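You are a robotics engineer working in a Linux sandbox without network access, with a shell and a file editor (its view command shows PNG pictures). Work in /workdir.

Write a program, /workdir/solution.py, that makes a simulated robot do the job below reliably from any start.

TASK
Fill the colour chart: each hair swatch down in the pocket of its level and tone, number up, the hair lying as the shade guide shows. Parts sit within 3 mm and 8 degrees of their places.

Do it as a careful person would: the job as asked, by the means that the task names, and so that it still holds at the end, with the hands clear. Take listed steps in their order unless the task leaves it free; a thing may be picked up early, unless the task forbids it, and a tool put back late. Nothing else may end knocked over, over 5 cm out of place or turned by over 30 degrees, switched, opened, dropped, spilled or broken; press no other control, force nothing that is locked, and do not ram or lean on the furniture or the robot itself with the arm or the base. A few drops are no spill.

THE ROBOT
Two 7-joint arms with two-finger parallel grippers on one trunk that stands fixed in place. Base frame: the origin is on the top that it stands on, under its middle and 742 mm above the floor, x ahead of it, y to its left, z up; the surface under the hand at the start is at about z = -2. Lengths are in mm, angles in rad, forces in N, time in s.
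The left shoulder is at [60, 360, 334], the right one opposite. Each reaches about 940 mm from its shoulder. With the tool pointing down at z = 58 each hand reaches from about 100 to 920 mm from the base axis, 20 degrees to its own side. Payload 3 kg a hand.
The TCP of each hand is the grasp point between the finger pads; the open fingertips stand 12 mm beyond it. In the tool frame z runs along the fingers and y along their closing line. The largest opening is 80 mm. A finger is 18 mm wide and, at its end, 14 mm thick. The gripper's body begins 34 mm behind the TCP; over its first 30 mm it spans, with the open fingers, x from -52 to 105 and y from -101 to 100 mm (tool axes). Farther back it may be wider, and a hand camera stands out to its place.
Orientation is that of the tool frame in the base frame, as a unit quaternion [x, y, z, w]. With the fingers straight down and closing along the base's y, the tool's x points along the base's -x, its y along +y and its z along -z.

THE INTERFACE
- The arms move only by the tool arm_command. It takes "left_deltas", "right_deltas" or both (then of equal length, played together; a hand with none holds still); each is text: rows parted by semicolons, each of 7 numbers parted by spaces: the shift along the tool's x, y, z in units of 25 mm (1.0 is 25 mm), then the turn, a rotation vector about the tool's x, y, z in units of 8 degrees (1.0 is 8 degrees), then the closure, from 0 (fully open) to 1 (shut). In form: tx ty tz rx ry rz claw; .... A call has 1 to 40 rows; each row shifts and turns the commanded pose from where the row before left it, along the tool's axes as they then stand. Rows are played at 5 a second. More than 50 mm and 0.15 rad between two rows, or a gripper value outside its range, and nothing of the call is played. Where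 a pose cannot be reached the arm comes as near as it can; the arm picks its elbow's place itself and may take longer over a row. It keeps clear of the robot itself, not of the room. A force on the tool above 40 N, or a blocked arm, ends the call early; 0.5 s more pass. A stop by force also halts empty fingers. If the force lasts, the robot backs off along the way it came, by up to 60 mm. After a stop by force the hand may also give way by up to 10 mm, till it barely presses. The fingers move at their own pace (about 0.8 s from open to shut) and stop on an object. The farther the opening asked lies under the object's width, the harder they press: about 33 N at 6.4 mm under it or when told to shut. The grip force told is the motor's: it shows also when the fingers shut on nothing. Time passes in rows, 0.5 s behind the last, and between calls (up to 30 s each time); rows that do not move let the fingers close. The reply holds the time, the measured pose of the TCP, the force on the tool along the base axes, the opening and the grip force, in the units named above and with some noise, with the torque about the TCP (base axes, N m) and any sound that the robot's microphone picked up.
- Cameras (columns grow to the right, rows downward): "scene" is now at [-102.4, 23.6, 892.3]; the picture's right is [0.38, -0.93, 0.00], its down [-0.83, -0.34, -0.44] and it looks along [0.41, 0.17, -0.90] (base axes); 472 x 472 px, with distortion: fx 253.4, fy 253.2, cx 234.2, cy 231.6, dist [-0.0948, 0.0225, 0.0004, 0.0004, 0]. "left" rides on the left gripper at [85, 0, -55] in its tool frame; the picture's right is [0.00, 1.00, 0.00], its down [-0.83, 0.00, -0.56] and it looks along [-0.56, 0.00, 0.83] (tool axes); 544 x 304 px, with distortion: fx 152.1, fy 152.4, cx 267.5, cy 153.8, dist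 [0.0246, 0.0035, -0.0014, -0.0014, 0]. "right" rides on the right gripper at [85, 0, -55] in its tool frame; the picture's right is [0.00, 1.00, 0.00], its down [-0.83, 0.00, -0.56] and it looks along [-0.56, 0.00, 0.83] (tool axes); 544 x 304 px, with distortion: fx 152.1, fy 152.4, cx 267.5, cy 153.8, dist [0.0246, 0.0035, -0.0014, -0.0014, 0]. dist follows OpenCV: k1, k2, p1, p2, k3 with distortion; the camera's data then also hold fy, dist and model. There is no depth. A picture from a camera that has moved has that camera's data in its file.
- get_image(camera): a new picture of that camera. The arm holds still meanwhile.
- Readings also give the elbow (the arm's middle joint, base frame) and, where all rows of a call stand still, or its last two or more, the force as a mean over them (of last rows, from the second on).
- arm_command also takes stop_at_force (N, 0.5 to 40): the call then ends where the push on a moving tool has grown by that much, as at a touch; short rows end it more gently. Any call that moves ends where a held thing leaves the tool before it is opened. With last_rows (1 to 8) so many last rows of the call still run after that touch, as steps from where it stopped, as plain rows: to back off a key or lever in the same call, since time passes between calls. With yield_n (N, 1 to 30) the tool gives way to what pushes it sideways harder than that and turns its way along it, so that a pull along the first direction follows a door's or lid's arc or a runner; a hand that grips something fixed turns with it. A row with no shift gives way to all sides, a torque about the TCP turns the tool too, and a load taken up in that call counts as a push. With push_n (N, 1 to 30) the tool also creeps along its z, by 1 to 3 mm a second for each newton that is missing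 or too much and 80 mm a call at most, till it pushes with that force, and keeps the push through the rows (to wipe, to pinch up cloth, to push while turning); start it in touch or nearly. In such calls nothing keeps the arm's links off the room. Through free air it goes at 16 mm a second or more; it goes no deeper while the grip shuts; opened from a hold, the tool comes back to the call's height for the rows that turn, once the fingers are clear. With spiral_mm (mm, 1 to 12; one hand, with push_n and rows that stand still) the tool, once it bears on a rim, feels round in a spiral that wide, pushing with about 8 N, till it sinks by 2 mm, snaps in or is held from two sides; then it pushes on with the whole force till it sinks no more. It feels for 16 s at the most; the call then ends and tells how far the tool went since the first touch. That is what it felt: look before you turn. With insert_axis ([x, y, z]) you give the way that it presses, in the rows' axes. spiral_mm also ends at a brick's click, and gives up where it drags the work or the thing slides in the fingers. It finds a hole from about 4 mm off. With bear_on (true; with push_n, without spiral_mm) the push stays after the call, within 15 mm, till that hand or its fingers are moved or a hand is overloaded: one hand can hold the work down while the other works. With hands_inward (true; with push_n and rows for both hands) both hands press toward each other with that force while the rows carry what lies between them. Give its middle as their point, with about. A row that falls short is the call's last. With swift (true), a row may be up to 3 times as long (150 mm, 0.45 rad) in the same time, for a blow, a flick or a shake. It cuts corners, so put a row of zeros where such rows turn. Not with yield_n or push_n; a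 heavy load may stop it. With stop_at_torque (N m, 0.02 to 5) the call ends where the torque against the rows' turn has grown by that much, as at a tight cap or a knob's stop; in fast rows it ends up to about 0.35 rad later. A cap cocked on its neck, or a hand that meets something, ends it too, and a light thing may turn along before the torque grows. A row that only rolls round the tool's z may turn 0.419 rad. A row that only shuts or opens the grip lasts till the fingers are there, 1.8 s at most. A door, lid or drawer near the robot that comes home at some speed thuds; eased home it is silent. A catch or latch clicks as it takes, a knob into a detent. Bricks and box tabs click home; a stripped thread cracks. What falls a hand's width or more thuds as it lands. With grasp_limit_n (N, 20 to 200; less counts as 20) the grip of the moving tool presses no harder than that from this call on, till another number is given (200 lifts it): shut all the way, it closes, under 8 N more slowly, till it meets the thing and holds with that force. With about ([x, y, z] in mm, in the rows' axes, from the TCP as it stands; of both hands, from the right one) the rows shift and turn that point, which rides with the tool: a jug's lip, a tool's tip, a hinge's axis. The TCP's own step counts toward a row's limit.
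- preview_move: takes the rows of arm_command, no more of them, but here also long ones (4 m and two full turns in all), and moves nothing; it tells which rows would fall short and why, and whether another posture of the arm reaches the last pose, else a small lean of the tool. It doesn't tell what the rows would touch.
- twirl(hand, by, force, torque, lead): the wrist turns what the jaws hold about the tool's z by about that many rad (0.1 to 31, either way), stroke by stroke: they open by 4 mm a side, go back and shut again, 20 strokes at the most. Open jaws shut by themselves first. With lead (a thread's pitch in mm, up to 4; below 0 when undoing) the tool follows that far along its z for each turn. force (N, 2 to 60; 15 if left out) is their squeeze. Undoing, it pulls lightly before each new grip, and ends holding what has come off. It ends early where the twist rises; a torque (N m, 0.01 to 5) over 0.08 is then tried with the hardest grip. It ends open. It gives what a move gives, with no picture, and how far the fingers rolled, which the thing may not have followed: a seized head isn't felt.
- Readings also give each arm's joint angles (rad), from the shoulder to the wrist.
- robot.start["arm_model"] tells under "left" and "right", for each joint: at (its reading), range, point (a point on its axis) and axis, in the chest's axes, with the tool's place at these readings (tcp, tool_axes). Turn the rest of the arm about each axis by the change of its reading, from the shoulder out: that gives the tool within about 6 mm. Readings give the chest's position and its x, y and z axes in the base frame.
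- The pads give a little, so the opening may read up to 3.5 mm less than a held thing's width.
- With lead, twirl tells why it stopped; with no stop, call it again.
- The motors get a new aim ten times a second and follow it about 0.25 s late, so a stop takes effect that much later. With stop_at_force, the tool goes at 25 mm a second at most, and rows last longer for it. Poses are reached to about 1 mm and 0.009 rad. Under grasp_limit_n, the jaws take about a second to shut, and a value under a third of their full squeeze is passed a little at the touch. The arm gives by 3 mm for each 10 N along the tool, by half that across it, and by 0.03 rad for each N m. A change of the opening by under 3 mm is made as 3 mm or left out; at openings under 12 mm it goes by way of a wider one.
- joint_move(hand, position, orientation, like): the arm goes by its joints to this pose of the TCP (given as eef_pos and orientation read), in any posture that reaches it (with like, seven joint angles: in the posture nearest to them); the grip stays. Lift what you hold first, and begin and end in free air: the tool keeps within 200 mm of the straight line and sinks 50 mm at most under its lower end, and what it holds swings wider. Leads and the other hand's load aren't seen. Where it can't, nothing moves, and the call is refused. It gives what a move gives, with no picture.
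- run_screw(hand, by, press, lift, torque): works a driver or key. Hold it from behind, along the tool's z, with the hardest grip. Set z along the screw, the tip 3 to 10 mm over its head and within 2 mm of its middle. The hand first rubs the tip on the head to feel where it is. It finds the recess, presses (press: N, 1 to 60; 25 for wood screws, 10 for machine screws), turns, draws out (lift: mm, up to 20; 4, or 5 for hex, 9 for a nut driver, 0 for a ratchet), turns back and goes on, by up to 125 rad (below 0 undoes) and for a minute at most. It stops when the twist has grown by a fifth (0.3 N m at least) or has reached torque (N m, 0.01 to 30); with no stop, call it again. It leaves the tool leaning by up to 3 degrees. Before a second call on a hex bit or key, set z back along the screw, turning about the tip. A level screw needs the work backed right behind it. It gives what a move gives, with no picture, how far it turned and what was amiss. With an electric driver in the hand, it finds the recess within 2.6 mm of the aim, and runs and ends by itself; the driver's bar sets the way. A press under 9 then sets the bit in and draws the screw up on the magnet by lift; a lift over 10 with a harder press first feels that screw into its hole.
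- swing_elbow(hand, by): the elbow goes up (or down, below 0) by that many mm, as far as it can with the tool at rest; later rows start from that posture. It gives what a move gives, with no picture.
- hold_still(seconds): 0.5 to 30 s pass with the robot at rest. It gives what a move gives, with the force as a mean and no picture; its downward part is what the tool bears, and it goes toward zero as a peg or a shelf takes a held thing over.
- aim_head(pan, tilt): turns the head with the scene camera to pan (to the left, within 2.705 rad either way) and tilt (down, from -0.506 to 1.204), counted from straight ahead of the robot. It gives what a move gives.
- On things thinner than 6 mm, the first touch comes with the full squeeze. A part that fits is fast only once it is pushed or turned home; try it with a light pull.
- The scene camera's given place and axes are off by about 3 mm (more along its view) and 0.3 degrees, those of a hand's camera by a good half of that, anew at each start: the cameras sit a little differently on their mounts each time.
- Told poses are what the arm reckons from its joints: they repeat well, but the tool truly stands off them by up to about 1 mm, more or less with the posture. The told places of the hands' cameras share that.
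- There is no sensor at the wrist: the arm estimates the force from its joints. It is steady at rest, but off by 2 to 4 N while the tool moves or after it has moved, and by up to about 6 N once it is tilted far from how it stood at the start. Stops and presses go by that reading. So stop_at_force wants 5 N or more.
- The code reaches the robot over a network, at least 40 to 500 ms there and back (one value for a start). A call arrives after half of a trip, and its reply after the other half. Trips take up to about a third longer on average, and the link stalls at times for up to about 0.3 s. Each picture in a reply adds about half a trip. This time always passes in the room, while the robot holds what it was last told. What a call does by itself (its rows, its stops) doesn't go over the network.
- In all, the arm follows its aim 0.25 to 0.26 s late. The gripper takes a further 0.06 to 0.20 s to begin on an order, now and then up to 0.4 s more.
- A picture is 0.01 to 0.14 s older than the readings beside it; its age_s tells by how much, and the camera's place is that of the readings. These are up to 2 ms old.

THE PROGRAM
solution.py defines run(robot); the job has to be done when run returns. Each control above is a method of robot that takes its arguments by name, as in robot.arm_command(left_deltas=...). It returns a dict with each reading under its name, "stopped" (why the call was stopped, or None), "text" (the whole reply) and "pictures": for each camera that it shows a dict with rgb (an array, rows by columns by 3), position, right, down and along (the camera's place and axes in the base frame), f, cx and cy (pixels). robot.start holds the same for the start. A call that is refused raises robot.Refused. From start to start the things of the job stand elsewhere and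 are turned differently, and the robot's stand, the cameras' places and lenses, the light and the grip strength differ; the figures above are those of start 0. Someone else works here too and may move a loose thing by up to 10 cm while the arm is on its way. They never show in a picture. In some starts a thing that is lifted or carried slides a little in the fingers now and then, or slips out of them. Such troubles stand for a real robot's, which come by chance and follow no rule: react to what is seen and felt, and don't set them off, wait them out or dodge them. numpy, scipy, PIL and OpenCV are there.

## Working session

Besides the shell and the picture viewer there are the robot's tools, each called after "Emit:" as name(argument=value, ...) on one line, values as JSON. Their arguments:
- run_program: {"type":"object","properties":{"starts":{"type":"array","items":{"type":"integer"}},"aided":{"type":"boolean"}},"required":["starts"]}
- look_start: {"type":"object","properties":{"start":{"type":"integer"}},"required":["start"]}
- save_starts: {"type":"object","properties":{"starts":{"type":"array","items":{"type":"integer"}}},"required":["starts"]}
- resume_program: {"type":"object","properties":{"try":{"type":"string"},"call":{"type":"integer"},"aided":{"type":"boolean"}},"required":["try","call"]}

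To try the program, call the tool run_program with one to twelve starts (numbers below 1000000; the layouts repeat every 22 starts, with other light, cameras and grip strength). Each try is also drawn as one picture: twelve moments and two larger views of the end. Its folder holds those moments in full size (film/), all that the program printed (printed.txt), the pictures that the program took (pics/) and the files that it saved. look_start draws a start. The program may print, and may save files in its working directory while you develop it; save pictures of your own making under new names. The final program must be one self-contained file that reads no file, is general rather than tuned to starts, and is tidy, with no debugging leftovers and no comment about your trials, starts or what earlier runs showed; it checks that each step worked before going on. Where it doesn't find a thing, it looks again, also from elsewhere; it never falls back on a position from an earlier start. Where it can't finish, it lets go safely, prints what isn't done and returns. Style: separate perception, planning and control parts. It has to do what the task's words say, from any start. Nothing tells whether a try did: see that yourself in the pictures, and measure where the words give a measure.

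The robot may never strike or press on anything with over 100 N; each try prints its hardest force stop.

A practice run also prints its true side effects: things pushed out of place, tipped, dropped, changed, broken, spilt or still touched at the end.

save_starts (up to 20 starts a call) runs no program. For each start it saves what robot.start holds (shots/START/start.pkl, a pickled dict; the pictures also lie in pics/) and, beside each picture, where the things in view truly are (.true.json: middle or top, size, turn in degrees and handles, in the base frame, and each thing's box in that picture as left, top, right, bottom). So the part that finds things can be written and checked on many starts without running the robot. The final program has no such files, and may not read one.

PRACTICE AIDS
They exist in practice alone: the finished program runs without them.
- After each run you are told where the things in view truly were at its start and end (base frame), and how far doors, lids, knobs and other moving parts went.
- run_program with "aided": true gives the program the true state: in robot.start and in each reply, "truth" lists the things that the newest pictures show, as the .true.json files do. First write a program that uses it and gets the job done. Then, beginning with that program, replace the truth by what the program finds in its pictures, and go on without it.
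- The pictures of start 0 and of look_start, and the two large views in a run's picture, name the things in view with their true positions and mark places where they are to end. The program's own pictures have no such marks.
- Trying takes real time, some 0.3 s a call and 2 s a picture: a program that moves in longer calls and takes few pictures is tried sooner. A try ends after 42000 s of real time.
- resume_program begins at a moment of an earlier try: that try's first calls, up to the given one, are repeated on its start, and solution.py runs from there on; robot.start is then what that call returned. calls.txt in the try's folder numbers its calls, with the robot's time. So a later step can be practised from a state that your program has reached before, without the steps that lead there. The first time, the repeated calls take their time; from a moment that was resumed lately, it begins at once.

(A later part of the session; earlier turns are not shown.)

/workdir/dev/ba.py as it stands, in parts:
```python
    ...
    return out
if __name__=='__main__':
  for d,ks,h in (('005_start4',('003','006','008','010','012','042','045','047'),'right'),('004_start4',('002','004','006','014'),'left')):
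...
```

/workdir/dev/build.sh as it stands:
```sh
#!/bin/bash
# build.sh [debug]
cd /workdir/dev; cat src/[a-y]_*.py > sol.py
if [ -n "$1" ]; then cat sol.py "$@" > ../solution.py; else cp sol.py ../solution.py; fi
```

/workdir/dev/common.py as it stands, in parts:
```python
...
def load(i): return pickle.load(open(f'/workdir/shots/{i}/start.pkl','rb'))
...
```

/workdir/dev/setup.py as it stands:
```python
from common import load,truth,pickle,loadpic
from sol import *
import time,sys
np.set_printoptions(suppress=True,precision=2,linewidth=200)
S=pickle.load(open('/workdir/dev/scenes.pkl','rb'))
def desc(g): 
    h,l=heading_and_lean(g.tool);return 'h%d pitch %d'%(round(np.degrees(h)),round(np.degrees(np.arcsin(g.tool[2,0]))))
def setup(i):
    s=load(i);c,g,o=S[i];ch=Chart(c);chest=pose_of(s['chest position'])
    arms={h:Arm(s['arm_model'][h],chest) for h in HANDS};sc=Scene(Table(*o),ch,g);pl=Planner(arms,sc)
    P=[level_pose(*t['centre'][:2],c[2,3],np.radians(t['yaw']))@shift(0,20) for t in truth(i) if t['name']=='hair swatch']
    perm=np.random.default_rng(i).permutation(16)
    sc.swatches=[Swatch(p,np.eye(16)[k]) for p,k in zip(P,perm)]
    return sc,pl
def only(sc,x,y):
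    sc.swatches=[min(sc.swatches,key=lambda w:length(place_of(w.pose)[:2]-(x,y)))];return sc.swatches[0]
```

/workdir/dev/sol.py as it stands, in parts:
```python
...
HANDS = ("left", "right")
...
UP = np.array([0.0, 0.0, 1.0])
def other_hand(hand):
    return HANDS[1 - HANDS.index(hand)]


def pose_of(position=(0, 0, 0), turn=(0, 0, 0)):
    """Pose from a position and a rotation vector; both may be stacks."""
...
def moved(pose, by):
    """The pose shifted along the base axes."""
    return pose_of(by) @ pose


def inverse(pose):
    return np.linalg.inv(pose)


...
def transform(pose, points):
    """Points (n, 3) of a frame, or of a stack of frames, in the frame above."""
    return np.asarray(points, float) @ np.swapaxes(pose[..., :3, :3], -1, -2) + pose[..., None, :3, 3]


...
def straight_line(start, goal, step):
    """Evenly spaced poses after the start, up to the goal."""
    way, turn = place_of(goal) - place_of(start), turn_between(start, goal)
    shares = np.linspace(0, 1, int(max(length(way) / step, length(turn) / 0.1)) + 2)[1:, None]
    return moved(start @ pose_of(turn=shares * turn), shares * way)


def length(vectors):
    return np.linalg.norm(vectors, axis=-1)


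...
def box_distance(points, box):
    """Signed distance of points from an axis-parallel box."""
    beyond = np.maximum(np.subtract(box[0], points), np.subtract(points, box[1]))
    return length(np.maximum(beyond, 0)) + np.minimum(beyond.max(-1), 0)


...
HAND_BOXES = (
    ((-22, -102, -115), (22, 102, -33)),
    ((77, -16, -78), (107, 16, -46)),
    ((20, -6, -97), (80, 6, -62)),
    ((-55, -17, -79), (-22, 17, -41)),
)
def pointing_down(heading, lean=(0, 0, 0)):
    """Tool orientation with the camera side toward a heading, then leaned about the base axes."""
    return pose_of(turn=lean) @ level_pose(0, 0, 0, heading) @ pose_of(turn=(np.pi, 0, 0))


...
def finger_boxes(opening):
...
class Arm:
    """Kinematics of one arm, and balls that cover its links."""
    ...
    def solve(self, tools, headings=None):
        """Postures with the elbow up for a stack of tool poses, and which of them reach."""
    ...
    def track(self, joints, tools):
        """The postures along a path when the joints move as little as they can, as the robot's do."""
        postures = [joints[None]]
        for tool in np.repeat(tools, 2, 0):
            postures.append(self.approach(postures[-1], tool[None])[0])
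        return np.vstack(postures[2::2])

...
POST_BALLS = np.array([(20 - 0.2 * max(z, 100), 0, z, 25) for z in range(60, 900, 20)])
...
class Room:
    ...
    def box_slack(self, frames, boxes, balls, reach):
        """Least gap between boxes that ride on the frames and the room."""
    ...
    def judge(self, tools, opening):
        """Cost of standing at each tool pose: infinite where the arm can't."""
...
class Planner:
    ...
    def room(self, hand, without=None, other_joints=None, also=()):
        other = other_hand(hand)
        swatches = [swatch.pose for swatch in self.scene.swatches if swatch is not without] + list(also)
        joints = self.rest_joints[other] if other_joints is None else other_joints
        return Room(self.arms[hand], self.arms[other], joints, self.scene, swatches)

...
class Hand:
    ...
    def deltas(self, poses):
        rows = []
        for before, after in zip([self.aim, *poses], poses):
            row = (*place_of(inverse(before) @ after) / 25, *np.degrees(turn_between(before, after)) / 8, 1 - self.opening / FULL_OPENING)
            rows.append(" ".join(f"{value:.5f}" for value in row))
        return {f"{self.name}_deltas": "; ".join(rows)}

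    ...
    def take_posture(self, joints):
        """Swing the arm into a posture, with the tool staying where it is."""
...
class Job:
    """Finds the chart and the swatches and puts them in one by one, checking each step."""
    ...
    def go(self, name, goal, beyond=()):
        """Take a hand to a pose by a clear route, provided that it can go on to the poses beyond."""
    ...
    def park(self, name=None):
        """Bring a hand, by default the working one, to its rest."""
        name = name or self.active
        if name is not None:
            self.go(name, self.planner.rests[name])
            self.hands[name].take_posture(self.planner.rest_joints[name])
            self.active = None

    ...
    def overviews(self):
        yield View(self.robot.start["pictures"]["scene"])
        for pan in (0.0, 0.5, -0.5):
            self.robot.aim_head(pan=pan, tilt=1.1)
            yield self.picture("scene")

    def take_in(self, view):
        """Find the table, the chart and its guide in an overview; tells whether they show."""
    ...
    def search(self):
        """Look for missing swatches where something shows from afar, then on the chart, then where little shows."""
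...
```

```bash
cd /workdir/runs; for s in 9 15 20 38 14; do echo == $s; awk '/INSERT|DRAG|RELAY| look /{m=$0} /PREVIEW/{if(m!=""){print m; print "     " $0}; m=""}' 013_start$s/printed.txt | sed 's/  */ /g' | cut -c1-260 | head -8; done
```

```text
== 9
 416.5 #263 look [ 97. -222. -1.] 0
 423.4 PREVIEW left hand would fall short: row 26 (row 26: the arm would meet the robot's body; short by 4.0 mm and 0.07 rad; no clear posture reaches the last pose from here; it does w ... no clear posture reaches the last pose from here; it does with the too
 594.6 #352 INSERT 8.4 left cost 5.4 [ 96.1 -222.6 -0.7] 126.2 h-90 p-12 
 594.6 PREVIEW left hand would fall short: row 24 (row 24: the arm would meet the robot's body; short by 6.0 mm and 0.035 rad; no clear posture reaches the last pose from here; it does ... no clear posture reaches the last pose from here; it does with the tool
 670.3 #383 DRAG 10.6 right cost 5.7 [ 82. 190.9 -1.6] 172.5 h150 p-15 [165.9 223.7 -1.6] 172.5
 686.7 PREVIEW right hand would fall short: row 11, 12, 13, 14, 15, 16, 17, 18, 19, 20, 21, 22, 23, 24, 25 (row 11: the arm would meet the robot's body; short by 12.0 mm and 0.105 rad; ... 25 (row 11: the arm would meet the robot's body; short by 12.0 mm and 0
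 839.0 #466 DRAG 8.4 left cost 7.0 [ 96.2 -222.7 -0.6] 126.6 h-45 p-15 [ 207.9 -179. -0.6] 126.6
 853.0 PREVIEW left hand would fall short: row 28, 29, 30 (row 28: the arm would meet the robot's body; short by 7.0 mm and 0.017 rad; another posture of the arm reaches the last pose) ... 30 (row 28: the arm would meet the robot's body; short by 7.0 mm and 0.
== 15
1033.2 #480 DRAG 4.4 right cost 6.4 [169.8 358.2 -9.3] 112.0 h-120 p-35 [308.3 300.7 -9.3] 112.0
 1033.2 PREVIEW right hand would fall short: row 26, 27, 28, 29 (row 26: the arm would meet the robot's body; short by 12.0 mm and 0.087 rad; another posture of the arm reaches the last ... 29 (row 26: the arm would meet the robot's body; short by 12.0 mm and 
1230.2 #582 DRAG 4.4 left cost 7.2 [172.3 356.8 -9.8] 115.0 h90 p55 [283.2 310.8 -9.8] 115.0
 1243.4 PREVIEW left hand would fall short: row 16, 17, 18 (row 16: the arm would meet the robot's body; short by 6.0 mm and 0.017 rad; another posture of the arm reaches the last pose) ... 18 (row 16: the arm would meet the robot's body; short by 6.0 mm and 0
1252.0 #592 DRAG 4.4 right cost 7.3 [173.2 356.9 -9.4] 115.4 h-105 p-35 [284. 310.9 -9.4] 115.4
 1259.5 PREVIEW right hand would fall short: row 31 (row 31: the arm would meet the robot's body; short by 39.0 mm and 0.035 rad; another posture of the arm reaches the last pose) ... 31 (row 31: the arm would meet the robot's body; short by 39.0 mm and 0.035 
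1262.9 #600 DRAG 4.4 left cost 7.4 [173.1 356.8 -9.5] 115.3 h30 p55 [283.9 310.8 -9.5] 115.3
 1278.0 PREVIEW left hand would fall short: row 17, 18, 19 (row 17: the arm would meet the robot's body; short by 4.0 mm and 0.0 rad; another posture of the arm reaches the last pose) ... 8, 19 (row 17: the arm would meet the robot's body; short by 4.0 mm and 
== 20
 752.6 #401 DRAG 8.1 left cost 6.6 [ 80.4 253.5 -3.5] -71.2 h180 p55 [178.6 184.4 -3.5] -71.2
 766.2 PREVIEW left hand would fall short: row 22, 23, 24 (row 22: the arm would meet the robot's body; short by 4.0 mm and 0.0 rad; another posture of the arm reaches the last pose) ... 3, 24 (row 22: the arm would meet the robot's body; short by 4.0 mm and 0
 768.8 #411 look [ 80. 253. -4.] 0
 768.8 PREVIEW right hand would fall short: row 22 (row 22: the arm would meet the robot's body; short by 6.0 mm and 0.0 rad; no clear posture reaches the last pose from here; it does w ... no clear posture reaches the last pose from here; it does with the too
 778.0 #419 DRAG 8.1 left cost 7.5 [ 80.3 253.1 -4. ] -71.3 h165 p55 [178.4 184.1 -4. ] -71.3
 789.8 PREVIEW left hand would fall short: row 24, 25, 26 (row 24: the arm would meet the robot's body; short by 4.0 mm and 0.0 rad; another posture of the arm reaches the last pose) ... 5, 26 (row 24: the arm would meet the robot's body; short by 4.0 mm and 0
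 800.6 #427 look [ 80. 253. -4.] 0
 814.4 PREVIEW right hand would fall short: row 22 (row 22: the arm would meet the robot's body; short by 6.0 mm and 0.0 rad; no clear posture reaches the last pose from here; it does w ... no clear posture reaches the last pose from here; it does with the too
== 38
== 14
```

```bash
cd /workdir/dev; ls; tail -45 ../runs/008_start15/solution.py; head -c 3500 ../runs/008_start15/printed.txt
```

```text
ba.py
ba2.py
build.sh
common.py
dbg.py
ed.py
ex1.py
ex2.py
ex3.py
ex4.py
ex5.py
ex6.py
ex7.py
exlib.py
glyphdata.pkl
glyphfit.py
logs.py
meas.py
mont.py
padfit.py
rep.sh
scenes.pkl
setup.py
sol.py
src
src_v1
t.py
t_hand.py
t_plan.py
t_scene.py
tmp1.py
tmp2.py
            if length(error[:2]) < 0.35:
                break
            self.move(moved(self.aim, error))

    def grip(self, opening, limit=200):
        self.opening = opening
        self.follow([self.aim], grasp_limit_n=limit)

    def take_posture(self, pose, joints):
        orientation = Rotation.from_matrix(pose[:3, :3]).as_quat()
        self.readings.update(self.robot.joint_move(
            hand=self.name, position=place_of(pose).tolist(), orientation=orientation.tolist(), like=joints.tolist()))
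        self.aim = self.tool


import re
def run(robot):
    np.set_printoptions(suppress=True,precision=2,linewidth=200)
    s=dict(robot.start);hands={h:Hand(robot,h,s) for h in HANDS}
    chest=pose_of(s['chest position']);arms={h:Arm(s['arm_model'][h],chest) for h in HANDS}
    v=View(s['pictures']['scene']);ch=Chart(find_chart_outline(v));sc=Scene(ch,find_guide(v,ch),np.array([(2000,2000),(-2000,2000),(-2000,-2000),(2000,-2000.)]));pl=Planner(arms,sc)
    def go(h,goal):
        H=hands[h];r=next(routes(pl.room(h,None,hands[other_hand(h)].joints),H.tool,H.joints,goal,H.width),None)
        if r is None: print('no route');return False
        if not H.can_follow(r): print('preview says no');return False
        ok=H.follow(r);print(h,place_of(goal),ok,place_of(H.tool)-place_of(goal),H.joints,arms[h].solve(goal[None])[0][0]);return True
    for h in HANDS: go(h,arms[h].rest_pose())
    for h in HANDS: hands[h].take_posture(arms[h].rest_pose(),pl.rest_joints[h]);print(hands[h].joints,s['clock'])
    robot.get_image(camera='scene');[hands[h].look() for h in HANDS]
    H=hands['right'];H.grip(0);room=pl.room('right')
    for name,c,angs,d0 in (('foot',(60,360),(0,-30,-60,-90),230),('post',(0,0),(-70,-30,0),200)):
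      for a in np.radians(angs):
        u=np.array([np.cos(a),np.sin(a),0]);p=np.array([*c,0])+d0*u
        for hd,pitch in ((0,0),(0,-30),(180,45),(180,30),(90,0),(-90,0),(45,-30),(-45,-30),(120,-30),(-120,-30)):
            T=moved(pointing_down(a+np.radians(hd))@pose_of(turn=(0,np.radians(pitch),0)),p+75*UP)
            if np.isinf(room.judge(T[None],0)[0]) or not go('right',T): continue
            low=moved(T,-50*UP);line=np.array([moved(low,-d*u) for d in np.arange(0,200,1.)])
            t=robot.preview_move(**H.deltas(np.concatenate([[low],line[20:200:5]])))['text']
            j,ok=arms['right'].solve(line);b=room.body_slack(line,j);hs=room.box_slack(line,HAND_BOXES,np.vstack([room.things,room.robot,room.own_foot]),190)-4
            m=re.search(r'row[s]* (\d+)',t);k=int(m.group(1)) if m else 99
            print('PROBE',name,np.degrees(a).round(),hd,pitch,'robot limit',d0-20-5*(k-2),'mine',d0-np.argmax(b<0),'hand',d0-np.argmax(hs<0),'ik',d0-np.argmax(~ok),re.findall(r': (the [^;]*|[a-z ]*); short by ([\d.]+)',t)[:1])
    go('right',moved(pointing_down(np.pi),(330,-360,120)))
    a0=H.aim;ok=H.follow(straight_line(H.aim,moved(H.aim,(-180,0,0)),30));print(ok,s['text'][:700])
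    H.follow(straight_line(H.aim,moved(H.aim,(60,0,0)),30));print(place_of(H.tool),place_of(H.aim),s['stopped'])
    H.follow(straight_line(H.aim,a0,30));print(place_of(H.tool),place_of(H.aim),s['stopped'])
left [369.9 390.2 493.9] True [ 0.  -0.2  0.4] [ 0.27 -0.8  -0.23  2.34 -0.16  1.59  0.1 ] [-0.1  -0.77 -0.    2.34  0.    1.57 -0.1 ]
right [ 369.9 -389.8  493.9] True [-0.4 -0.1 -0.3] [-0.21 -0.78  0.08  2.34  0.05  1.57 -0.16] [-0.1  -0.77  0.    2.34 -0.    1.57 -0.1 ]
[-0.09 -0.77 -0.    2.34 -0.    1.57 -0.1 ] 8.7
[-0.1  -0.77  0.    2.34  0.    1.57 -0.1 ] 9.8
right [290. 360.  75.] True [ 1.9  0.4 -1. ] [ 0.94  1.06  0.49  1.19 -0.51  1.01 -1.66] [ 1.26  0.98  0.    1.22  0.    0.94 -1.88]
PROBE foot 0.0 0 0 robot limit 145 mine 213 hand 136 ik 230 [("the arm would meet the robot's body", '5.0')]
right [290. 360.  75.] True [ 0.9  0.4 -0.3] [ 0.85  1.33  0.7   0.77 -0.2   1.36 -1.94] [ 1.08  1.23  0.16  0.78  0.33  1.37 -2.1 ]
PROBE foot 0.0 0 -30 robot limit 115 mine 115 hand 109 ik 230 [("the arm would meet the robot's body", '5.0')]
right [290. 360.  75.] True [ 3.2  0.8 -1.2] [1.03 1.27 0.27 0.73 0.21 1.39 1.08] [1.08 1.23 0.16 0.78 0.33 1.37 1.04]
PROBE foot 0.0 180 30 robot limit 155 mine 151 hand 151 ik 230 [("the arm would meet the robot's body", '4.0')]
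right [290. 360.  75.] True [ 1.5  0.6 -1.3] [ 0.81  1.15  0.72  1.17 -0.75  1.09 -3.14] [ 1.26  0.98  0.01  1.22 -0.01  0.94 -3.45]
PROBE foot 0.0 90 0 robot limit 195 mine 213 hand 183 ik 230 [("the arm would meet the robot's body", '5.0')]
right [290. 360.  75.] True [1.1 0.8 0.1] [ 1.07  1.01  0.29  1.2  -0.29  0.97 -0.17] [ 1.26  0.98  0.    1.22  0.    0.94 -0.31]
PROBE foot 0.0 -90 0 robot limit 200 mine 213 hand 183 ik 230 [("the arm would meet the robot's body", '4.0')]
right [290. 360.  75.] True [0.7 0.6 0. ] [ 0.63  1.1   0.74  1.45 -0.23  0.62 -1.19] [ 0.99  0.93  0.27  1.44  0.46  0.66 -1.57]
PROBE foot 0.0 -45 -30 robot limit 135 mine 127 hand 119 ik 230 [("the arm would meet the robot's body", '5.0')]
right [290. 360.  75.] True [ 1.4  0.5 -0.4] [ 1.41  0.86 -0.18  1.68 -0.09  0.1   0.38] [ 1.41  0.86 -0.17  1.69 -0.1   0.1   0.38]
PROBE foot 0.0 -120 -30 robot limit 210 mine 206 hand 206 ik 230 [("the arm would meet the robot's body", '6.0')]
right [259.19 245.    75.  ] True [ 0.71  0.3  -0.1 ] [ 0.89  0.68  0.38  1.85 -0.38  0.68 -1.13] [ 1.25  0.63  0.    1.87  0.    0.64 -1.37]
PROBE foot -30.0 0 0 robot limit 150 mine 148 hand 136 ik 230 [("the arm would meet the robot's body", '5.0')]
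right [259.19 245.    75.  ] True [1.11 0.7  0.4 ] [ 0.46  0.84  0.74  1.9  -0.    0.57 -1.59] [ 0.92  0.66  0.27  1.88  0.6   0.66 -1.98]
PROBE foot -30.0 0 -30 robot limit 120 mine 120 hand 108 ik 230 [("the arm would meet the robot's body", '5.0')]
right [259.19 245.    75.  ] True [1.71 1.4  0.  ] [0.76 0.74 0.37 1.83 0.8  0.79 0.95] [0.8  0.72 0.33 1.84 0.84 0.81 0.92]
PROBE foot -30.0 180 45 robot limit 130 mine 123 hand 123 ik 230 [("the arm would meet the robot's body", '5.0')]
right [259.19 245.    75.  ] True [ 1.81  1.1  -0.1 ] [0.93 0.67 0.25 1.87 0.62 0.67 1.15] [0.92 0.66 0.27 1.88 0.6  0.66 1.16]
PROBE foot -30.0 180 30 robot limit 155 mine 151 hand 151 ik 230 [("the arm would meet the robot's body", '5.0')]
right [259.19 245.    75.  ] True [ 2.11  0.9  -0.3 ] [ 0.58  0.82  0.74  1.82 -0.75  0.81 -2.49] [ 1.25  0.63  0.    1.87  0.    0.64 -2.94]
PROBE foot -30.0 90 0 robot limit 200 mine 183 hand 183 ik 230 [("the arm would meet the robot's body", '3.0')]
right [259.19 245.    75.  ] True [ 1.21  1.   -0.3 ] [ 1.08  0.64  0.18  1.86 -0.18  0.65  0.33] [1.25 0.63 0.   1.87 0.   0.64 0.21]
PROBE foot -30.0 -90 0 robot limit 200 mine 183 hand 183 ik 230 
```

```bash
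cd /workdir/dev; cat > ex8.py <<'E'


import re,pickle,time
def run(robot):
    np.set_printoptions(suppress=True,precision=2,linewidth=200)
    job=Job(robot);job.take_in(next(job.overviews()))
    for h in HANDS: job.park(h)
    seed=int(abs(robot.start['pictures']['scene']['position'][0])*1000)%1000
    rng=np.random.default_rng(seed);log=[];t0=time.time()
    for name,c,angs,d0 in (('right',(60,360),(10,-30,-60,-90),235),('left',(60,-360),(0,45,80),235),('left',(60,360),(-30,-70),300),('right',(0,0),(-90,-60,-30,0),200)):
      hand=job.hands[name];arm=job.arms[name];room=job.planner.room(name)
      for a in np.radians(angs)+rng.uniform(-.1,.1):
        u=np.array([np.cos(a),np.sin(a),0]);p=np.array([*c,0])+d0*u
        for hd0 in (0,120,-120):
            T=moved(pointing_down(a+np.radians(hd0)),p+70*UP);hand.opening=80
            try:
                if np.isinf(room.judge(T[None],80)[0]): continue
                job.go(name,T);hand.take_posture(arm.solve(T[None])[0][0])
            except Setback: continue
            for k in range(9 if hd0==0 else 5):
                hd=hd0+rng.uniform(-60,60);pitch=rng.uniform(-30,5) if hd0==0 else rng.uniform(-5,50);z=rng.choice([12,25,40,70])
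                low=moved(pointing_down(a+np.radians(hd))@pose_of(turn=(0,np.radians(pitch),0)),p+z*UP)
                line=np.array([moved(low,-d*u) for d in np.arange(0,d0-30,2.)])
                hs=room.box_slack(line,HAND_BOXES,np.vstack([room.robot,room.own_foot]),190)
                if hs[0]<0: continue
                i=np.argmax(hs<0) if (hs<0).any() else len(line)-1;fine=line[max(i-20,0):i+12]
                rows=np.vstack([straight_line(hand.aim,low,200)[::-3][::-1][-6:],fine])
                t=robot.preview_move(**hand.deltas(rows))['text']
                log.append((name,c,a,hd,pitch,z,hand.aim,hand.joints,job.hands[other_hand(name)].joints,rows,len(rows)-len(fine),t))
    job.park();print(len(log),time.time()-t0)
    pickle.dump((log,dict(robot.start,pictures=None)),open('probe.pkl','wb'))
E
./build.sh ex8.py
```

```text
(no output)
```

Emit:
run_program(starts=[16,4], aided=true)

```text
start 16: the program ran to its end; ended at 206 s after 190 calls; force stops 0; side effects: none; picture: runs/014_start16/film.png
truly, at the start (base frame, mm): hair swatch middle [500.0, -89.0, 5.0], turned 141.0 degrees; hair swatch middle [397.0, -135.0, 5.0], turned 60.0 degrees; hair swatch middle [301.0, 398.0, 5.0], turned -140.0 degrees; hair swatch middle [189.0, -283.0, 5.0], turned -96.0 degrees; hair swatch middle [415.0, 508.0, 5.0], turned -169.0 degrees; hair swatch middle [208.0, -183.0, 5.0], turned 53.0 degrees; hair swatch middle [465.0, -200.0, 5.0], turned 88.0 degrees; hair swatch middle [557.0, 274.0, 5.0], turned 71.0 degrees; hair swatch middle [370.0, 391.0, 5.0], turned 9.0 degrees; hair swatch middle [146.0, 239.0, 5.0], turned 162.0 degrees; hair swatch middle [325.0, -346.0, 5.0], turned 20.0 degrees; hair swatch middle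 [311.0, -90.0, 5.0], turned 114.0 degrees; hair swatch middle [471.0, 274.0, 5.0], turned 4.0 degrees; hair swatch middle [167.0, -13.0, 5.0], turned -36.0 degrees; hair swatch middle [371.0, 292.0, 5.0], turned -78.0 degrees; shade guide middle [700.0, 65.0, 129.0], turned -94.0 degrees
truly, at the end (base frame, mm): hair swatch middle [500.0, -89.0, 5.0], turned 141.0 degrees; hair swatch middle [397.0, -135.0, 5.0], turned 60.0 degrees; hair swatch middle [301.0, 398.0, 5.0], turned -140.0 degrees; hair swatch middle [189.0, -283.0, 5.0], turned -96.0 degrees; hair swatch middle [415.0, 508.0, 5.0], turned -169.0 degrees; hair swatch middle [208.0, -183.0, 5.0], turned 53.0 degrees; hair swatch middle [465.0, -200.0, 5.0], turned 88.0 degrees; hair swatch middle [557.0, 274.0, 5.0], turned 71.0 degrees; hair swatch middle [370.0, 391.0, 5.0], turned 9.0 degrees; hair swatch middle [146.0, 239.0, 5.0], turned 162.0 degrees; hair swatch middle [325.0, -346.0, 5.0], turned 20.0 degrees; hair swatch middle [311.0, -90.0, 5.0], turned 114.0 degrees; hair swatch middle [471.0, 274.0, 5.0], turned 4.0 degrees; hair swatch middle [167.0, -13.0, 5.0], turned -36.0 degrees; hair swatch middle [371.0, 292.0, 5.0], turned -78.0 degrees
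96 107.05653882026672

start 4: the program ran to its end; ended at 146 s after 164 calls; force stops 0; side effects: none; picture: runs/014_start4/film.png
truly, at the start (base frame, mm): hair swatch middle [519.0, -273.0, 4.0], turned 116.0 degrees; hair swatch middle [444.0, -196.0, 4.0], turned -47.0 degrees; hair swatch middle [401.0, 339.0, 4.0], turned 28.0 degrees; hair swatch middle [339.0, -255.0, 4.0], turned -1.0 degrees; hair swatch middle [439.0, 241.0, 4.0], turned 58.0 degrees; hair swatch middle [415.0, -291.0, 4.0], turned 32.0 degrees; hair swatch middle [145.0, -14.0, 4.0], turned 63.0 degrees; hair swatch middle [169.0, 113.0, 4.0], turned 19.0 degrees; hair swatch middle [260.0, 292.0, 4.0], turned -52.0 degrees; hair swatch middle [552.0, 148.0, 4.0], turned 84.0 degrees; hair swatch middle [151.0, -93.0, 4.0], turned -55.0 degrees; hair swatch middle [524.0, 234.0, 4.0], turned -66.0 degrees; hair swatch middle [235.0, -221.0, 4.0], turned 145.0 degrees; hair swatch middle [254.0, 168.0, 4.0], turned -128.0 degrees; hair swatch middle [297.0, -416.0, 4.0], turned -166.0 degrees; hair swatch middle [588.0, 299.0, 4.0], turned 72.0 degrees
truly, at the end (base frame, mm): hair swatch middle [519.0, -273.0, 4.0], turned 116.0 degrees; hair swatch middle [444.0, -196.0, 4.0], turned -47.0 degrees; hair swatch middle [401.0, 339.0, 4.0], turned 28.0 degrees; hair swatch middle [339.0, -255.0, 4.0], turned -1.0 degrees; hair swatch middle [439.0, 241.0, 4.0], turned 58.0 degrees; hair swatch middle [415.0, -291.0, 4.0], turned 32.0 degrees; hair swatch middle [145.0, -14.0, 4.0], turned 63.0 degrees; hair swatch middle [169.0, 113.0, 4.0], turned 19.0 degrees; hair swatch middle [260.0, 292.0, 4.0], turned -52.0 degrees; hair swatch middle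 [552.0, 148.0, 4.0], turned 84.0 degrees; hair swatch middle [151.0, -93.0, 4.0], turned -55.0 degrees; hair swatch middle [524.0, 234.0, 4.0], turned -66.0 degrees; hair swatch middle [235.0, -221.0, 4.0], turned 145.0 degrees; hair swatch middle [254.0, 168.0, 4.0], turned -128.0 degrees; hair swatch middle [297.0, -416.0, 4.0], turned -166.0 degrees; hair swatch middle [588.0, 299.0, 4.0], turned 72.0 degrees
85 81.54377603530884
```

```bash
cd /workdir/dev; cat > footfit.py <<'E'
from setup import *
import re
D=[]
for st in (16,4):
    log,s=pickle.load(open(f'../runs/014_start{st}/probe.pkl','rb'))
    arms={h:Arm(s['arm_model'][h],pose_of(s['chest position'])) for h in HANDS}
    for name,c,a,hd,pitch,z,aim,q,qo,rows,n0,t in log:
        m=re.search(r'short: row ([\d, ]+)\(',t)
        bad=[int(x)-1 for x in m.group(1).split(',')] if m else []
        why=re.findall(r'\(row \d+: ([^;]*);',t)
        k=bad[0] if bad else None
        D.append(dict(name=name,c=c,a=a,hd=hd,pitch=pitch,z=z,rows=rows,n0=n0,k=k,why=why,J=arms[name].track(q,np.repeat(rows,2,0))[1::2],arm=arms[name],other=arms[other_hand(name)],qo=qo))
if __name__=='__main__':
  for d in D:
    c=np.array(d['c']);k=d['k'];T=d['rows'][-1 if k is None else k];arm=d['arm']
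    own=length(arm.shoulder[:2]-c)<5
    balls=POST_BALLS if not c.any() else (arm if own else d['other']).foot
    loc=transform(inverse(T),balls[:,:3]);g=[(box_distance(loc,b)-balls[:,3]).min() for b in HAND_BOXES]+[min((box_distance(loc,b)-balls[:,3]).min() for b in finger_boxes(80))]
    B=arm.balls(d['J'][-1 if k is None else k]);w=arm.links>=4
    g+=[(length(B[w,None]-balls[:,:3])-balls[:,3]-arm.radii[w,None]).min()]
    d['g']=np.array(g);d['own']=own
  for key in ('other','own','post'):
    E=[d for d in D if ('post' if not any(d['c']) else 'own' if d['own'] else 'other')==key]
    print(key,len(E),'early',sum(d['k'] is not None and d['k']<=d['n0'] for d in E),'never',sum(d['k'] is None for d in E))
    for part in range(6):
        F=[d for d in E if d['g'].argmin()==part and (d['k'] is None or d['k']>d['n0'])]
        print(' part',part,' '.join('(%d %d %d z%d:%s%d)'%(np.degrees(d['a'])*(-1 if d['c'][1]>0 else 1),d['hd'],d['pitch'],d['z'],'<' if d['k'] is None else '' if 'body' in str(d['why']) else '?',d['g'].min()) for d in sorted(F,key=lambda d:d['g'].min())))
E
python footfit.py
```

```text
other 155 early 13 never 6
 part 0 (49 128 0 z40:<-3) (44 60 16 z40:15) (26 57 -16 z25:16) (65 62 23 z25:17) (44 115 28 z25:17) (35 -58 -28 z40:17) (26 61 40 z40:18) (44 -117 21 z25:18) (44 -58 -27 z25:18) (35 -59 4 z70:?19) (26 59 -12 z12:19) (35 66 7 z25:20) (44 58 -3 z40:20) (65 131 9 z70:20) (65 59 -13 z25:20) (49 105 25 z70:20) (49 51 -17 z12:20) (35 -63 21 z40:20) (35 -125 0 z12:21) (65 -49 -2 z12:21) (44 -70 14 z40:21) (26 56 -9 z12:21) (44 42 -11 z70:21) (65 -113 11 z12:21) (56 99 44 z40:21) (35 -96 40 z40:21) (56 -63 22 z40:22) (35 65 44 z40:22) (56 -47 -3 z25:22) (49 -47 -20 z70:22) (44 62 0 z25:22) (35 56 3 z70:22) (65 -133 0 z40:22) (26 69 10 z70:22) (56 112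 10 z70:23) (49 43 0 z70:?23) (49 -67 47 z40:23) (26 -101 16 z70:23) (56 -42 -10 z70:23) (49 -76 0 z40:24) (26 75 29 z25:24) (49 99 5 z25:25) (44 -72 30 z70:25) (65 96 11 z40:26) (35 88 22 z40:26) (35 88 11 z70:26) (56 -92 22 z40:27) (65 82 3 z12:27) (49 -84 48 z70:27) (56 -70 49 z70:30)
 part 1 (26 -171 23 z70:<-7) (49 170 34 z70:<-6) (35 -156 31 z70:<-5) (26 -168 47 z70:0) (44 -143 28 z70:4) (26 -152 47 z40:15) (49 177 41 z12:17) (65 -174 37 z12:18) (44 176 37 z12:18) (26 142 17 z70:18) (35 136 41 z12:18) (65 -167 15 z70:18) (65 -152 26 z12:19) (56 149 37 z40:19) (56 -157 28 z40:20) (26 -139 22 z40:22) (56 140 23 z40:23) (49 -137 16 z70:23) (44 -168 11 z25:24) (56 139 5 z40:25) (49 -146 -3 z25:27) (56 -135 39 z40:27) (35 -173 2 z40:29) (65 172 0 z12:29)
 part 2 
 part 3 (65 31 -18 z40:23) (26 11 -19 z25:23) (35 12 -20 z12:23) (49 8 -21 z25:23) (44 30 -21 z70:23) (65 -7 -2 z40:?24) (65 37 -19 z40:24) (35 14 -9 z70:25) (35 -12 -21 z40:25) (56 -6 -22 z12:25) (49 14 -16 z25:25) (56 0 -13 z70:25) (49 -9 -19 z70:25) (56 9 -9 z40:25) (44 -33 -13 z70:25) (44 17 -26 z70:25) (65 19 -28 z40:25) (35 34 -18 z40:25) (56 25 -27 z70:25) (35 -13 0 z70:?25) (56 9 -23 z40:25) (49 -3 -28 z25:25) (65 -7 -6 z40:25) (44 18 -8 z70:25) (44 0 0 z40:26) (35 -8 -20 z70:?26) (56 -23 -16 z40:26) (49 -9 1 z12:26) (56 34 -17 z40:26) (49 -14 3 z70:?32) (26 34 1 z12:35) (65 -9 2 z70:?48)
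 part 4 
 part 5 (0 20 1 z12:-39) (-4 36 -7 z12:?-38) (0 11 1 z70:?-36) (-4 3 -5 z70:?-34) (-4 -54 1 z70:?-33) (0 54 3 z12:-31) (0 -21 -5 z25:-30) (4 54 4 z12:?-27) (0 18 -7 z70:?-25) (4 18 -3 z70:?-23) (0 49 -4 z25:-23) (4 -27 -4 z25:-22) (-4 -114 0 z12:-21) (0 -20 -13 z70:?-20) (4 49 -3 z70:?-17) (-4 -97 1 z70:?-13) (4 146 -3 z70:?-13) (0 170 -2 z12:?-12) (-4 -43 -16 z70:?-12) (4 108 12 z25:-11) (26 0 4 z70:<-10) (4 108 16 z25:-10) (0 22 -16 z70:?-8) (44 0 3 z70:<-7) (-4 -164 5 z12:-6) (4 -25 -19 z70:?-5) (-4 -19 -21 z40:-5) (4 0 -19 z40:?-3) (0 40 -22 z70:?-1) (4 42 -20 z70:?1) (26 -37 4 z40:5) (4 -58 1 z40:6) (-4 -36 -27 z70:?10) (44 70 43 z40:21) (26 11 -11 z40:24) (26 -25 -7 z12:25)
own 0 early 0 never 0
 part 0 
 part 1 
 part 2 
 part 3 
 part 4 
 part 5 
post 26 early 0 never 10
 part 0 (5 -95 23 z70:<-4) (3 -90 47 z70:<-3) (3 -48 2 z70:<0) (5 -121 0 z70:<3) (3 -99 38 z12:13)
 part 1 (5 -158 32 z12:<-5) (5 -155 31 z12:<-3) (3 -147 32 z40:3)
 part 2 
 part 3 
 part 4 
 part 5 (5 -43 -11 z25:-49) (5 -7 -14 z40:<-42) (3 -4 -17 z40:<-35) (5 37 -12 z70:<-32) (5 13 -8 z12:-31) (5 23 -14 z25:-29) (5 9 -17 z25:-27) (3 32 -8 z25:-22) (5 35 -19 z25:-21) (3 37 -8 z25:-18) (5 28 -23 z12:-18) (3 -42 0 z25:-17) (5 33 -5 z12:-12) (5 -126 25 z70:-6) (3 -161 15 z12:-5) (3 45 -25 z12:-3) (3 37 -2 z70:<0) (3 50 -2 z40:8)
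```

```bash
cd /workdir/runs; for s in 15 20 14 9; do echo == $s; awk '/INSERT|RELAY/{f=0} /DRAG/{f=1; m=$0} f&&/STOP/{if(m!="")print m; m=""; print "      " $0}' 013_start$s/printed.txt | sed 's/stopped in row//; s/(\(left\|right\) hand)[^[]*/ /; s/  */ /g' | cut -c1-120 | head -24; done
```

```text
== 15
 349.8 #202 DRAG 10.3 left cost 3.3 [526.9 73.9 -9.8] 20.5 h135 p0 [527. 133.9 -9.8] 20.5
 387.7 STOP #209 13 [527.5, 71.1, 20.6] [1.1, 0.1, -0.8] 0.0
 424.2 #228 DRAG 4.1 right cost 3.3 [ 528.5 -265.8 -10.3] -18.4 h-150 p0 [ 473.1 -242.8 -10.3] -18.4
 470.6 STOP #239 14 [529.1, -264.6, 20.9] [2.8, 1.0, 0.5] 0.0
 508.3 #260 DRAG 10.6 left cost 3.5 [ 117.7 -105.9 -10. ] 152.7 h135 p-15 [ 160.1 -148.3 -10. ] 152.7
 550.8 STOP #268 13 [117.5, -102.5, 22.8] [-0.6, -1.5, 1.7] 0.0
 590.5 #289 DRAG 10.1 left cost 4.0 [ 252.2 -368.1 -10. ] 20.2 h-15 p-26 [ 294.6 -325.7 -10. ] 20.2
 621.6 STOP #296 14 [254.0, -368.3, 23.4] [0.4, -2.0, 0.4] 0.0
 705.1 #336 DRAG 8.6 left cost 4.4 [ 100.1 -182.2 -10. ] -0.2 h30 p-15 [ 160.1 -182.3 -10. ] -0.2
 728.9 STOP #340 13 [97.0, -185.8, 22.9] [0.1, 1.2, -0.6] 0.0
 774.5 #362 DRAG 10.4 right cost 4.7 [109.5 86.2 -9.5] -172.4 h-120 p-26 [192.7 120.6 -9.5] -172.4
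 814.0 STOP #375 13 [109.1, 87.9, 23.6] [3.8, 0.8, -0.5] 0.0
 855.5 #397 DRAG 6.1 left cost 5.6 [ 38.2 -170.8 -9.4] 123.9 h75 p44 [ 128.2 -170.9 -9.4] 123.9
 893.0 STOP #410 13 [44.6, -168.8, 23.6] [-0.5, -1.0, 0.1] 0.0
1043.3 #487 DRAG 4.4 left cost 6.7 [169.6 358.2 -9.3] 112.1 h60 p55 [308.1 300.7 -9.3] 112.1
 1087.3 STOP #504 12 [180.3, 357.2, 22.8] [1.3, -1.8, 0.5] 0.0
1183.4 #559 DRAG 4.4 right cost 6.7 [172.1 357.1 -9.7] 113.2 h60 p55 [282.9 311.1 -9.7] 113.2
 1209.6 STOP #571 14 [181.5, 357.2, 23.0] [0.2, 2.5, -2.1] 0.0
1319.0 #626 DRAG 4.4 right cost 7.7 [173.3 357. -9.5] 115.1 h30 p55 [284.2 311. -9.5] 115.1
 1340.2 STOP #636 14 [181.7, 351.8, 23.0] [0.3, 3.4, -5.7] 0.0
1371.1 #655 DRAG 4.4 left cost 8.1 [174.5 355.6 -9. ] 116.7 h60 p55 [285.4 309.6 -9. ] 116.7
 1415.2 STOP #671 14 [184.2, 354.4, 22.7] [0.1, -0.4, -0.1] 0.0
1435.5 #682 DRAG 4.4 left cost 8.4 [175.7 353.5 -10.2] 118.8 h15 p55 [260.5 268.6 -10.2] 118.8
 1476.6 STOP #699 12 [182.3, 346.2, 22.9] [-1.0, -1.7, 2.5] 0.0
== 20
 524.5 #303 DRAG 6.4 right cost 4.4 [126.6 233.7 -3.3] 126.9 h165 p-26 [214.4 214. -3.3] 126.9
 558.0 STOP #312 14 [128.2, 233.7, 29.3] [0.4, 1.0, 0.6] 0.0
 667.3 #361 DRAG 4.4 right cost 5.4 [189. 323.3 -3.8] 78.3 h-60 p-35 [237.2 247.3 -3.8] 78.3
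 705.2 STOP #376 13 [194.0, 324.5, 29.3] [1.2, -0.1, 0.1] 0.0
 778.0 #419 DRAG 8.1 left cost 7.5 [ 80.3 253.1 -4. ] -71.3 h165 p55 [178.4 184.1 -4. ] -71.3
 838.7 STOP #449 13 [80.6, 242.5, 29.1] [3.1, 1.2, 1.0] 0.0
 858.2 #460 DRAG 4.1 right cost 26.5 [497.4 -30.8 -4.6] -143.3 h-15 p-15 [466.5 146.5 -4.6] -143.3
 873.5 STOP #469 13 [500.7, -28.0, 28.6] [0.4, -0.2, 2.9] 0.0
 878.5 STOP #471 30 [477.9, 110.5, 28.4] [0.9, 1.1, 5.3] 0.0
 886.7 #473 DRAG 4.1 right cost 4.0 [478.6 111.3 -5.4] -141.9 h-15 p-15 [390.7 131. -5.4] -141.9
 895.1 STOP #480 13 [480.9, 112.5, 28.6] [1.7, -1.4, 0.8] 0.0
== 14
 636.6 #328 DRAG 6.4 right cost 3.4 [287.9 371.5 -10. ] 120.6 h165 p-15 [317.3 365.6 -10. ] 120.6
 674.3 STOP #336 13 [286.0, 376.2, 23.5] [0.3, 0.9, 1.1] 0.0
 714.8 #357 DRAG 6.1 right cost 4.4 [109.7 100.5 -8.5] -125.4 h165 p-15 [176.3 0.7 -8.5] -125.4
 740.5 STOP #364 12 [106.1, 98.4, 23.8] [-0.4, 0.9, -2.2] 0.0
 789.1 #387 DRAG 10.3 right cost 4.4 [485.9 67.8 -10.2] 126.2 h15 p0 [521. 244.3 -10.2] 126.2
 803.2 STOP #394 13 [485.7, 69.9, 21.8] [0.9, -0.2, -0.6] 0.0
 808.5 STOP #396 10 [493.4, 110.1, 21.7] [-0.5, 1.3, 2.2] 0.0
 822.1 #405 DRAG 4.1 left cost 4.5 [450.5 25.4 -9.7] -8.7 h165 p0 [ 350.5 -124.3 -9.7] -8.7
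 854.3 STOP #416 12 [449.8, 25.9, 21.8] [0.1, 1.7, 2.2] 0.0
 909.4 #442 DRAG 10.3 left cost 4.0 [497.6 101.3 -9.6] 142.2 h0 p0 [526.9 248.4 -9.6] 142.2
 928.2 STOP #449 14 [499.4, 101.3, 21.5] [0.8, 1.6, 2.6] 0.0
1009.6 #492 DRAG 4.3 left cost 6.9 [169.9 449. -8.4] -103.9 h-30 p44 [319.6 549. -8.4] -103.9
 1029.7 STOP #501 13 [173.0, 454.5, 24.3] [0.7, -0.8, 3.2] 0.0
1084.8 #529 DRAG 6.3 right cost 9.0 [ 16.9 -98.6 -8.3] 114.5 h-90 p55 [ -42. -110.3 -8.3] 114.5
 1121.2 STOP #547 13 [8.5, -102.2, 23.7] [1.1, -0.1, 0.8] 0.0
1201.1 #577 DRAG 6.3 left cost 8.0 [ 18. -97.1 -8.3] 113.2 h-150 p-35 [ 165.1 -126.3 -8.3] 113.2
 1231.5 STOP #587 13 [22.4, -100.1, 24.5] [0.8, 1.7, 2.9] 0.0
== 9
 427.6 #273 DRAG 6.1 left cost 3.6 [ 290.2 -400.8 -1.9] -96.1 h150 p-15 [ 311.8 -380. -1.9] -96.1
 469.5 STOP #282 13 [288.5, -402.2, 32.2] [-0.5, -0.8, 2.9] 0.0
 615.5 #359 DRAG 10.4 right cost 5.5 [196.4 320.6 -1.1] 172.4 h0 p44 [278.8 284.5 -1.1] 172.4
 652.5 STOP #372 13 [202.3, 319.5, 32.1] [-0.2, -3.0, 4.3] 0.0
 670.3 #383 DRAG 10.6 right cost 5.7 [ 82. 190.9 -1.6] 172.5 h150 p-15 [165.9 223.7 -1.6] 172.5
 692.4 STOP #389 12 [78.8, 193.6, 31.2] [0.2, -0.7, 1.0] 0.0
 697.6 STOP #391 12 [125.5, 211.4, 31.4] [-0.3, -0.9, 0.6] 0.0
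 759.9 #428 DRAG 10.4 right cost 6.2 [194.7 318.4 -0.8] 175.3 h-150 p-35 [227.5 234.6 -0.8] 175.3
 794.6 STOP #439 14 [199.5, 320.9, 32.1] [-1.1, -1.1, 3.5] 0.0
 885.4 #493 DRAG 8.4 right cost 8.5 [ 96.1 -222.5 -0.9] 126.6 h135 p44 [ 246.1 -225.6 -0.9] 126.6
 913.6 STOP #505 13 [98.8, -214.9, 32.1] [-0.1, -0.3, 2.5] 0.0
 917.6 STOP #507 13 [154.0, -215.7, 32.0] [0.3, -0.9, 6.7] 0.0
 925.5 #512 DRAG 8.4 right cost 7.4 [ 149.9 -224.1 -1.3] 127.1 h90 p44 [ 205.8 -202.3 -1.3] 127.1
 944.9 STOP #521 13 [155.5, -220.2, 32.2] [-0.3, -1.0, 4.6] 0.0
1050.6 #582 DRAG 6.3 left cost 9.5 [ 57.7 -62.4 -2.2] -7.1 h-45 p-26 [ 79.5 -118.3 -2.2] -7.1
 1091.0 STOP #596 11 [59.6, -65.8, 32.4] [-0.4, 1.8, 3.1] 0.0
```

```bash
cd /workdir/dev; cat ex5.py | cut -c1-230; grep -i -A4 hair ../runs/00[56]_start4/printed.txt | cut -c1-200 | head -30; cut -c1-170 ../runs/007_start4/printed.txt | head -40
```

```text
import re
def run(robot):
    np.set_printoptions(suppress=True,precision=2,linewidth=200)
    s=dict(robot.start);hands={h:Hand(robot,h,s) for h in HANDS}
    chest=pose_of(s['chest position']);arms={h:Arm(s['arm_model'][h],chest) for h in HANDS}
    v=View(s['pictures']['scene']);ch=Chart(find_chart_outline(v));sc=Scene(ch,find_guide(v,ch),np.array([(2000,2000),(-2000,2000),(-2000,-2000),(2000,-2000.)]));pl=Planner(arms,sc)
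    def go(h,goal):
        H=hands[h];r=next(routes(pl.room(h,None,hands[other_hand(h)].joints),H.tool,H.joints,goal,H.width),None)
        if r is None: print('no route');return False
        if not H.can_follow(r): print('preview says no');return False
        ok=H.follow(r);print(h,place_of(goal),ok,place_of(H.tool)-place_of(goal),H.joints,arms[h].solve(goal[None])[0][0]);return True
    for h in HANDS: go(h,arms[h].rest_pose())
    for h in HANDS: hands[h].take_posture(arms[h].rest_pose(),pl.rest_joints[h]);print(hands[h].joints,s['clock'])
    robot.get_image(camera='scene');[hands[h].look() for h in HANDS]
    H=hands['right'];H.grip(0);room=pl.room('right')
    for name,c,angs,d0 in (('foot',(60,360),(0,-30,-60,-90),230),('post',(0,0),(-70,-30,0),200)):
      for a in np.radians(angs):
        u=np.array([np.cos(a),np.sin(a),0]);p=np.array([*c,0])+d0*u
        for hd,pitch in ((0,0),(0,-30),(180,45),(180,30),(90,0),(-90,0),(45,-30),(-45,-30),(120,-30),(-120,-30)):
            T=moved(pointing_down(a+np.radians(hd))@pose_of(turn=(0,np.radians(pitch),0)),p+75*UP)
            if np.isinf(room.judge(T[None],0)[0]) or not go('right',T): continue
            low=moved(T,-50*UP);line=np.array([moved(low,-d*u) for d in np.arange(0,200,1.)])
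            t=robot.preview_move(**H.deltas(np.concatenate([[low],line[20:200:5]])))['text']
            j,ok=arms['right'].solve(line);b=room.body_slack(line,j);hs=room.box_slack(line,HAND_BOXES,np.vstack([room.things,room.robot,room.own_foot]),190)-4
            m=re.search(r'row[s]* (\d+)',t);k=int(m.group(1)) if m else 99
            print('PROBE',name,np.degrees(a).round(),hd,pitch,'robot limit',d0-20-5*(k-2),'mine',d0-np.argmax(b<0),'hand',d0-np.argmax(hs<0),'ik',d0-np.argmax(~ok),re.findall(r': (the [^;]*|[a-z ]*); short by ([\d.]+)',t)[:1])
    go('right',moved(pointing_down(np.pi),(330,-360,120)))
    a0=H.aim;ok=H.follow(straight_line(H.aim,moved(H.aim,(-180,0,0)),30));print(ok,s['text'][:700])
    H.follow(straight_line(H.aim,moved(H.aim,(60,0,0)),30));print(place_of(H.tool),place_of(H.aim),s['stopped'])
    H.follow(straight_line(H.aim,a0,30));print(place_of(H.tool),place_of(H.aim),s['stopped'])
../runs/006_start4/printed.txt:hair grip
../runs/006_start4/printed.txt-[ 339.3 -265.    52. ] err [-0.5  0.2 -0.6] z 51.4 F [-0.6, 0.4, -0.1] 57.7 None
../runs/006_start4/printed.txt-[ 339.3 -265.    12. ] err [ 0.1 -0.5 -0.3] z 11.7 F [-0.8, -0.4, 1.3] 58.5 None
../runs/006_start4/printed.txt-grip 0 17.5 20.4 60.5 None [339.3, -265.2, 14.5] [0.9, -1.0, 9.3]
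../runs/006_start4/printed.txt-[ 339.3 -265.    52. ] err [-0.4 -0.6 -0.6] z 51.4 F [-0.5, -0.6, 0.0] 61.6 stopped in row 1 (right hand): the held thing left the tool; the commanded pose is now the me
move left [400 350 300] err [1.5 0.  0.3] [0.   0.   0.11] t 2.3 F [-0.6, -3.3, -0.2] w 80.1 []
   TRUE [297.0, -416.0, 4.0] -166.0 0
grip 40 39.9 0.2 10.2 None [329.9, -416.4, 69.9] [-0.2, -0.6, -0.6]
[ 301.8 -435.4   15. ] err [ 0.2 -0.1  0.2] z 15.2 F [0.0, 0.1, 0.4] 13.4 
grip 0 19.2 35.1 14.5 None [301.9, -435.4, 14.8] [-0.7, -0.6, 0.3]
[ 430. -470.   13.] err [0.1 0.4 1.9] z 14.9 F [-0.6, -1.5, 0.1] 19.3 stopped in row 2 (right hand): the force on the tool changed by as muc
grip 40 40.2 0.0 20.4 None [430.1, -469.7, 14.8] [-0.6, -1.6, -0.4]
   TRUE [425.0, -450.0, 4.0] -166.0 0
roll grip 12
grip 36 36.0 0.1 22.6 None [430.1, -469.7, 55.2] [-0.2, 0.1, -0.4]
[ 429.8 -469.4   18. ] err [-0.5 -0.2 -0.4] z 17.6 F [-0.3, -1.0, 0.9] 25.7 
grip 0 19.9 35.1 26.8 None [429.4, -469.6, 18.0] [-0.4, -1.2, 1.1]
[ 429.8 -469.4   55. ] err [-1.   0.   0.3] z 55.3 F [-0.2, -0.9, -1.5] 28.9 
   TRUE [422.0, -450.0, 41.0] -166.0 1
[ 429.8 -469.4    9. ] err [ 0.1  0.1 10.6] z 19.6 F [-0.7, 0.0, 0.3] 32.2 stopped in row 2 (right hand): the force on the tool passed its limit 
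grip 40 39.9 0.0 33.4 None [429.9, -469.3, 19.4] [-0.8, 0.1, 0.3]
   TRUE [426.0, -450.0, 4.0] -168.0 0
roll grip -20
grip 36 36.0 0.2 35.6 None [429.7, -469.2, 54.5] [-0.2, 0.2, -1.0]
[ 430.2 -469.6   18. ] err [ 0.2 -0.3  0.4] z 18.4 F [-0.4, 0.8, 4.3] 38.8 
grip 0 19.2 34.8 40.0 None [428.6, -470.7, 21.0] [-4.2, 1.2, 11.7]
[ 430.2 -469.6   55. ] err [-0.1 -0.  -0.4] z 54.6 F [-0.2, 1.3, 0.3] 42.0 
   TRUE [431.0, -448.0, 40.0] -168.0 17
[ 430.2 -469.6    9. ] err [-0.3 -0.  11.2] z 20.2 F [0.4, -0.5, 0.8] 45.7 stopped in row 2 (right hand): the force on the tool changed by as muc
grip 40 39.9 0.1 46.7 None [429.9, -469.6, 20.2] [0.3, -0.6, 0.6]
   TRUE [425.0, -449.0, 4.0] -168.0 0
end grip
grip 75 74.9 0.0 48.9 None [430.0, -469.6, 54.4] [-0.5, 0.0, -0.7]
[ 425.  -449.     8.5] err [ 0.5 -0.1  0.2] z 8.7 F [0.0, -0.6, 0.0] 54.4 
grip 0 55.3 20.7 56.1 None [425.6, -448.9, 8.4] [-0.1, -1.0, 0.3]
   TRUE [425.0, -448.0, 4.0] -168.0 0
[ 425. -449.   55.] err [ 1.   0.3 -0.2] z 54.8 F [-0.8, -0.5, -0.6] 58.7 
   TRUE [426.0, -448.0, 50.0] -168.0 0
[ 425.  -449.     8.5] err [ 0.   0.  -0.1] z 8.4 F [0.8, 0.3, 0.0] 61.3 
grip 75 75.2 0.0 62.5 None [425.0, -449.0, 8.4] [0.9, 0.3, 0.0]
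   TRUE [425.0, -448.0, 4.0] -168.0 0
grip 0 0.0 17.6 67.4 None [425.4, -448.8, 54.5] [-0.3, -1.1, -0.9]
drag (0, 40, 0) 0
[ 429.2 -467.6   21. ] err [0.9 0.6 4.9] z 25.9 F [-1.2, -0.1, 0.9] 70.7 stopped in row 6 (right hand): the force on the tool changed by as muc
[ 430.1 -467.    25.9] err [-0.4 -0.2 -0.1] z 25.8 F [-1.1, -1.0, 0.1] 71.5 
```

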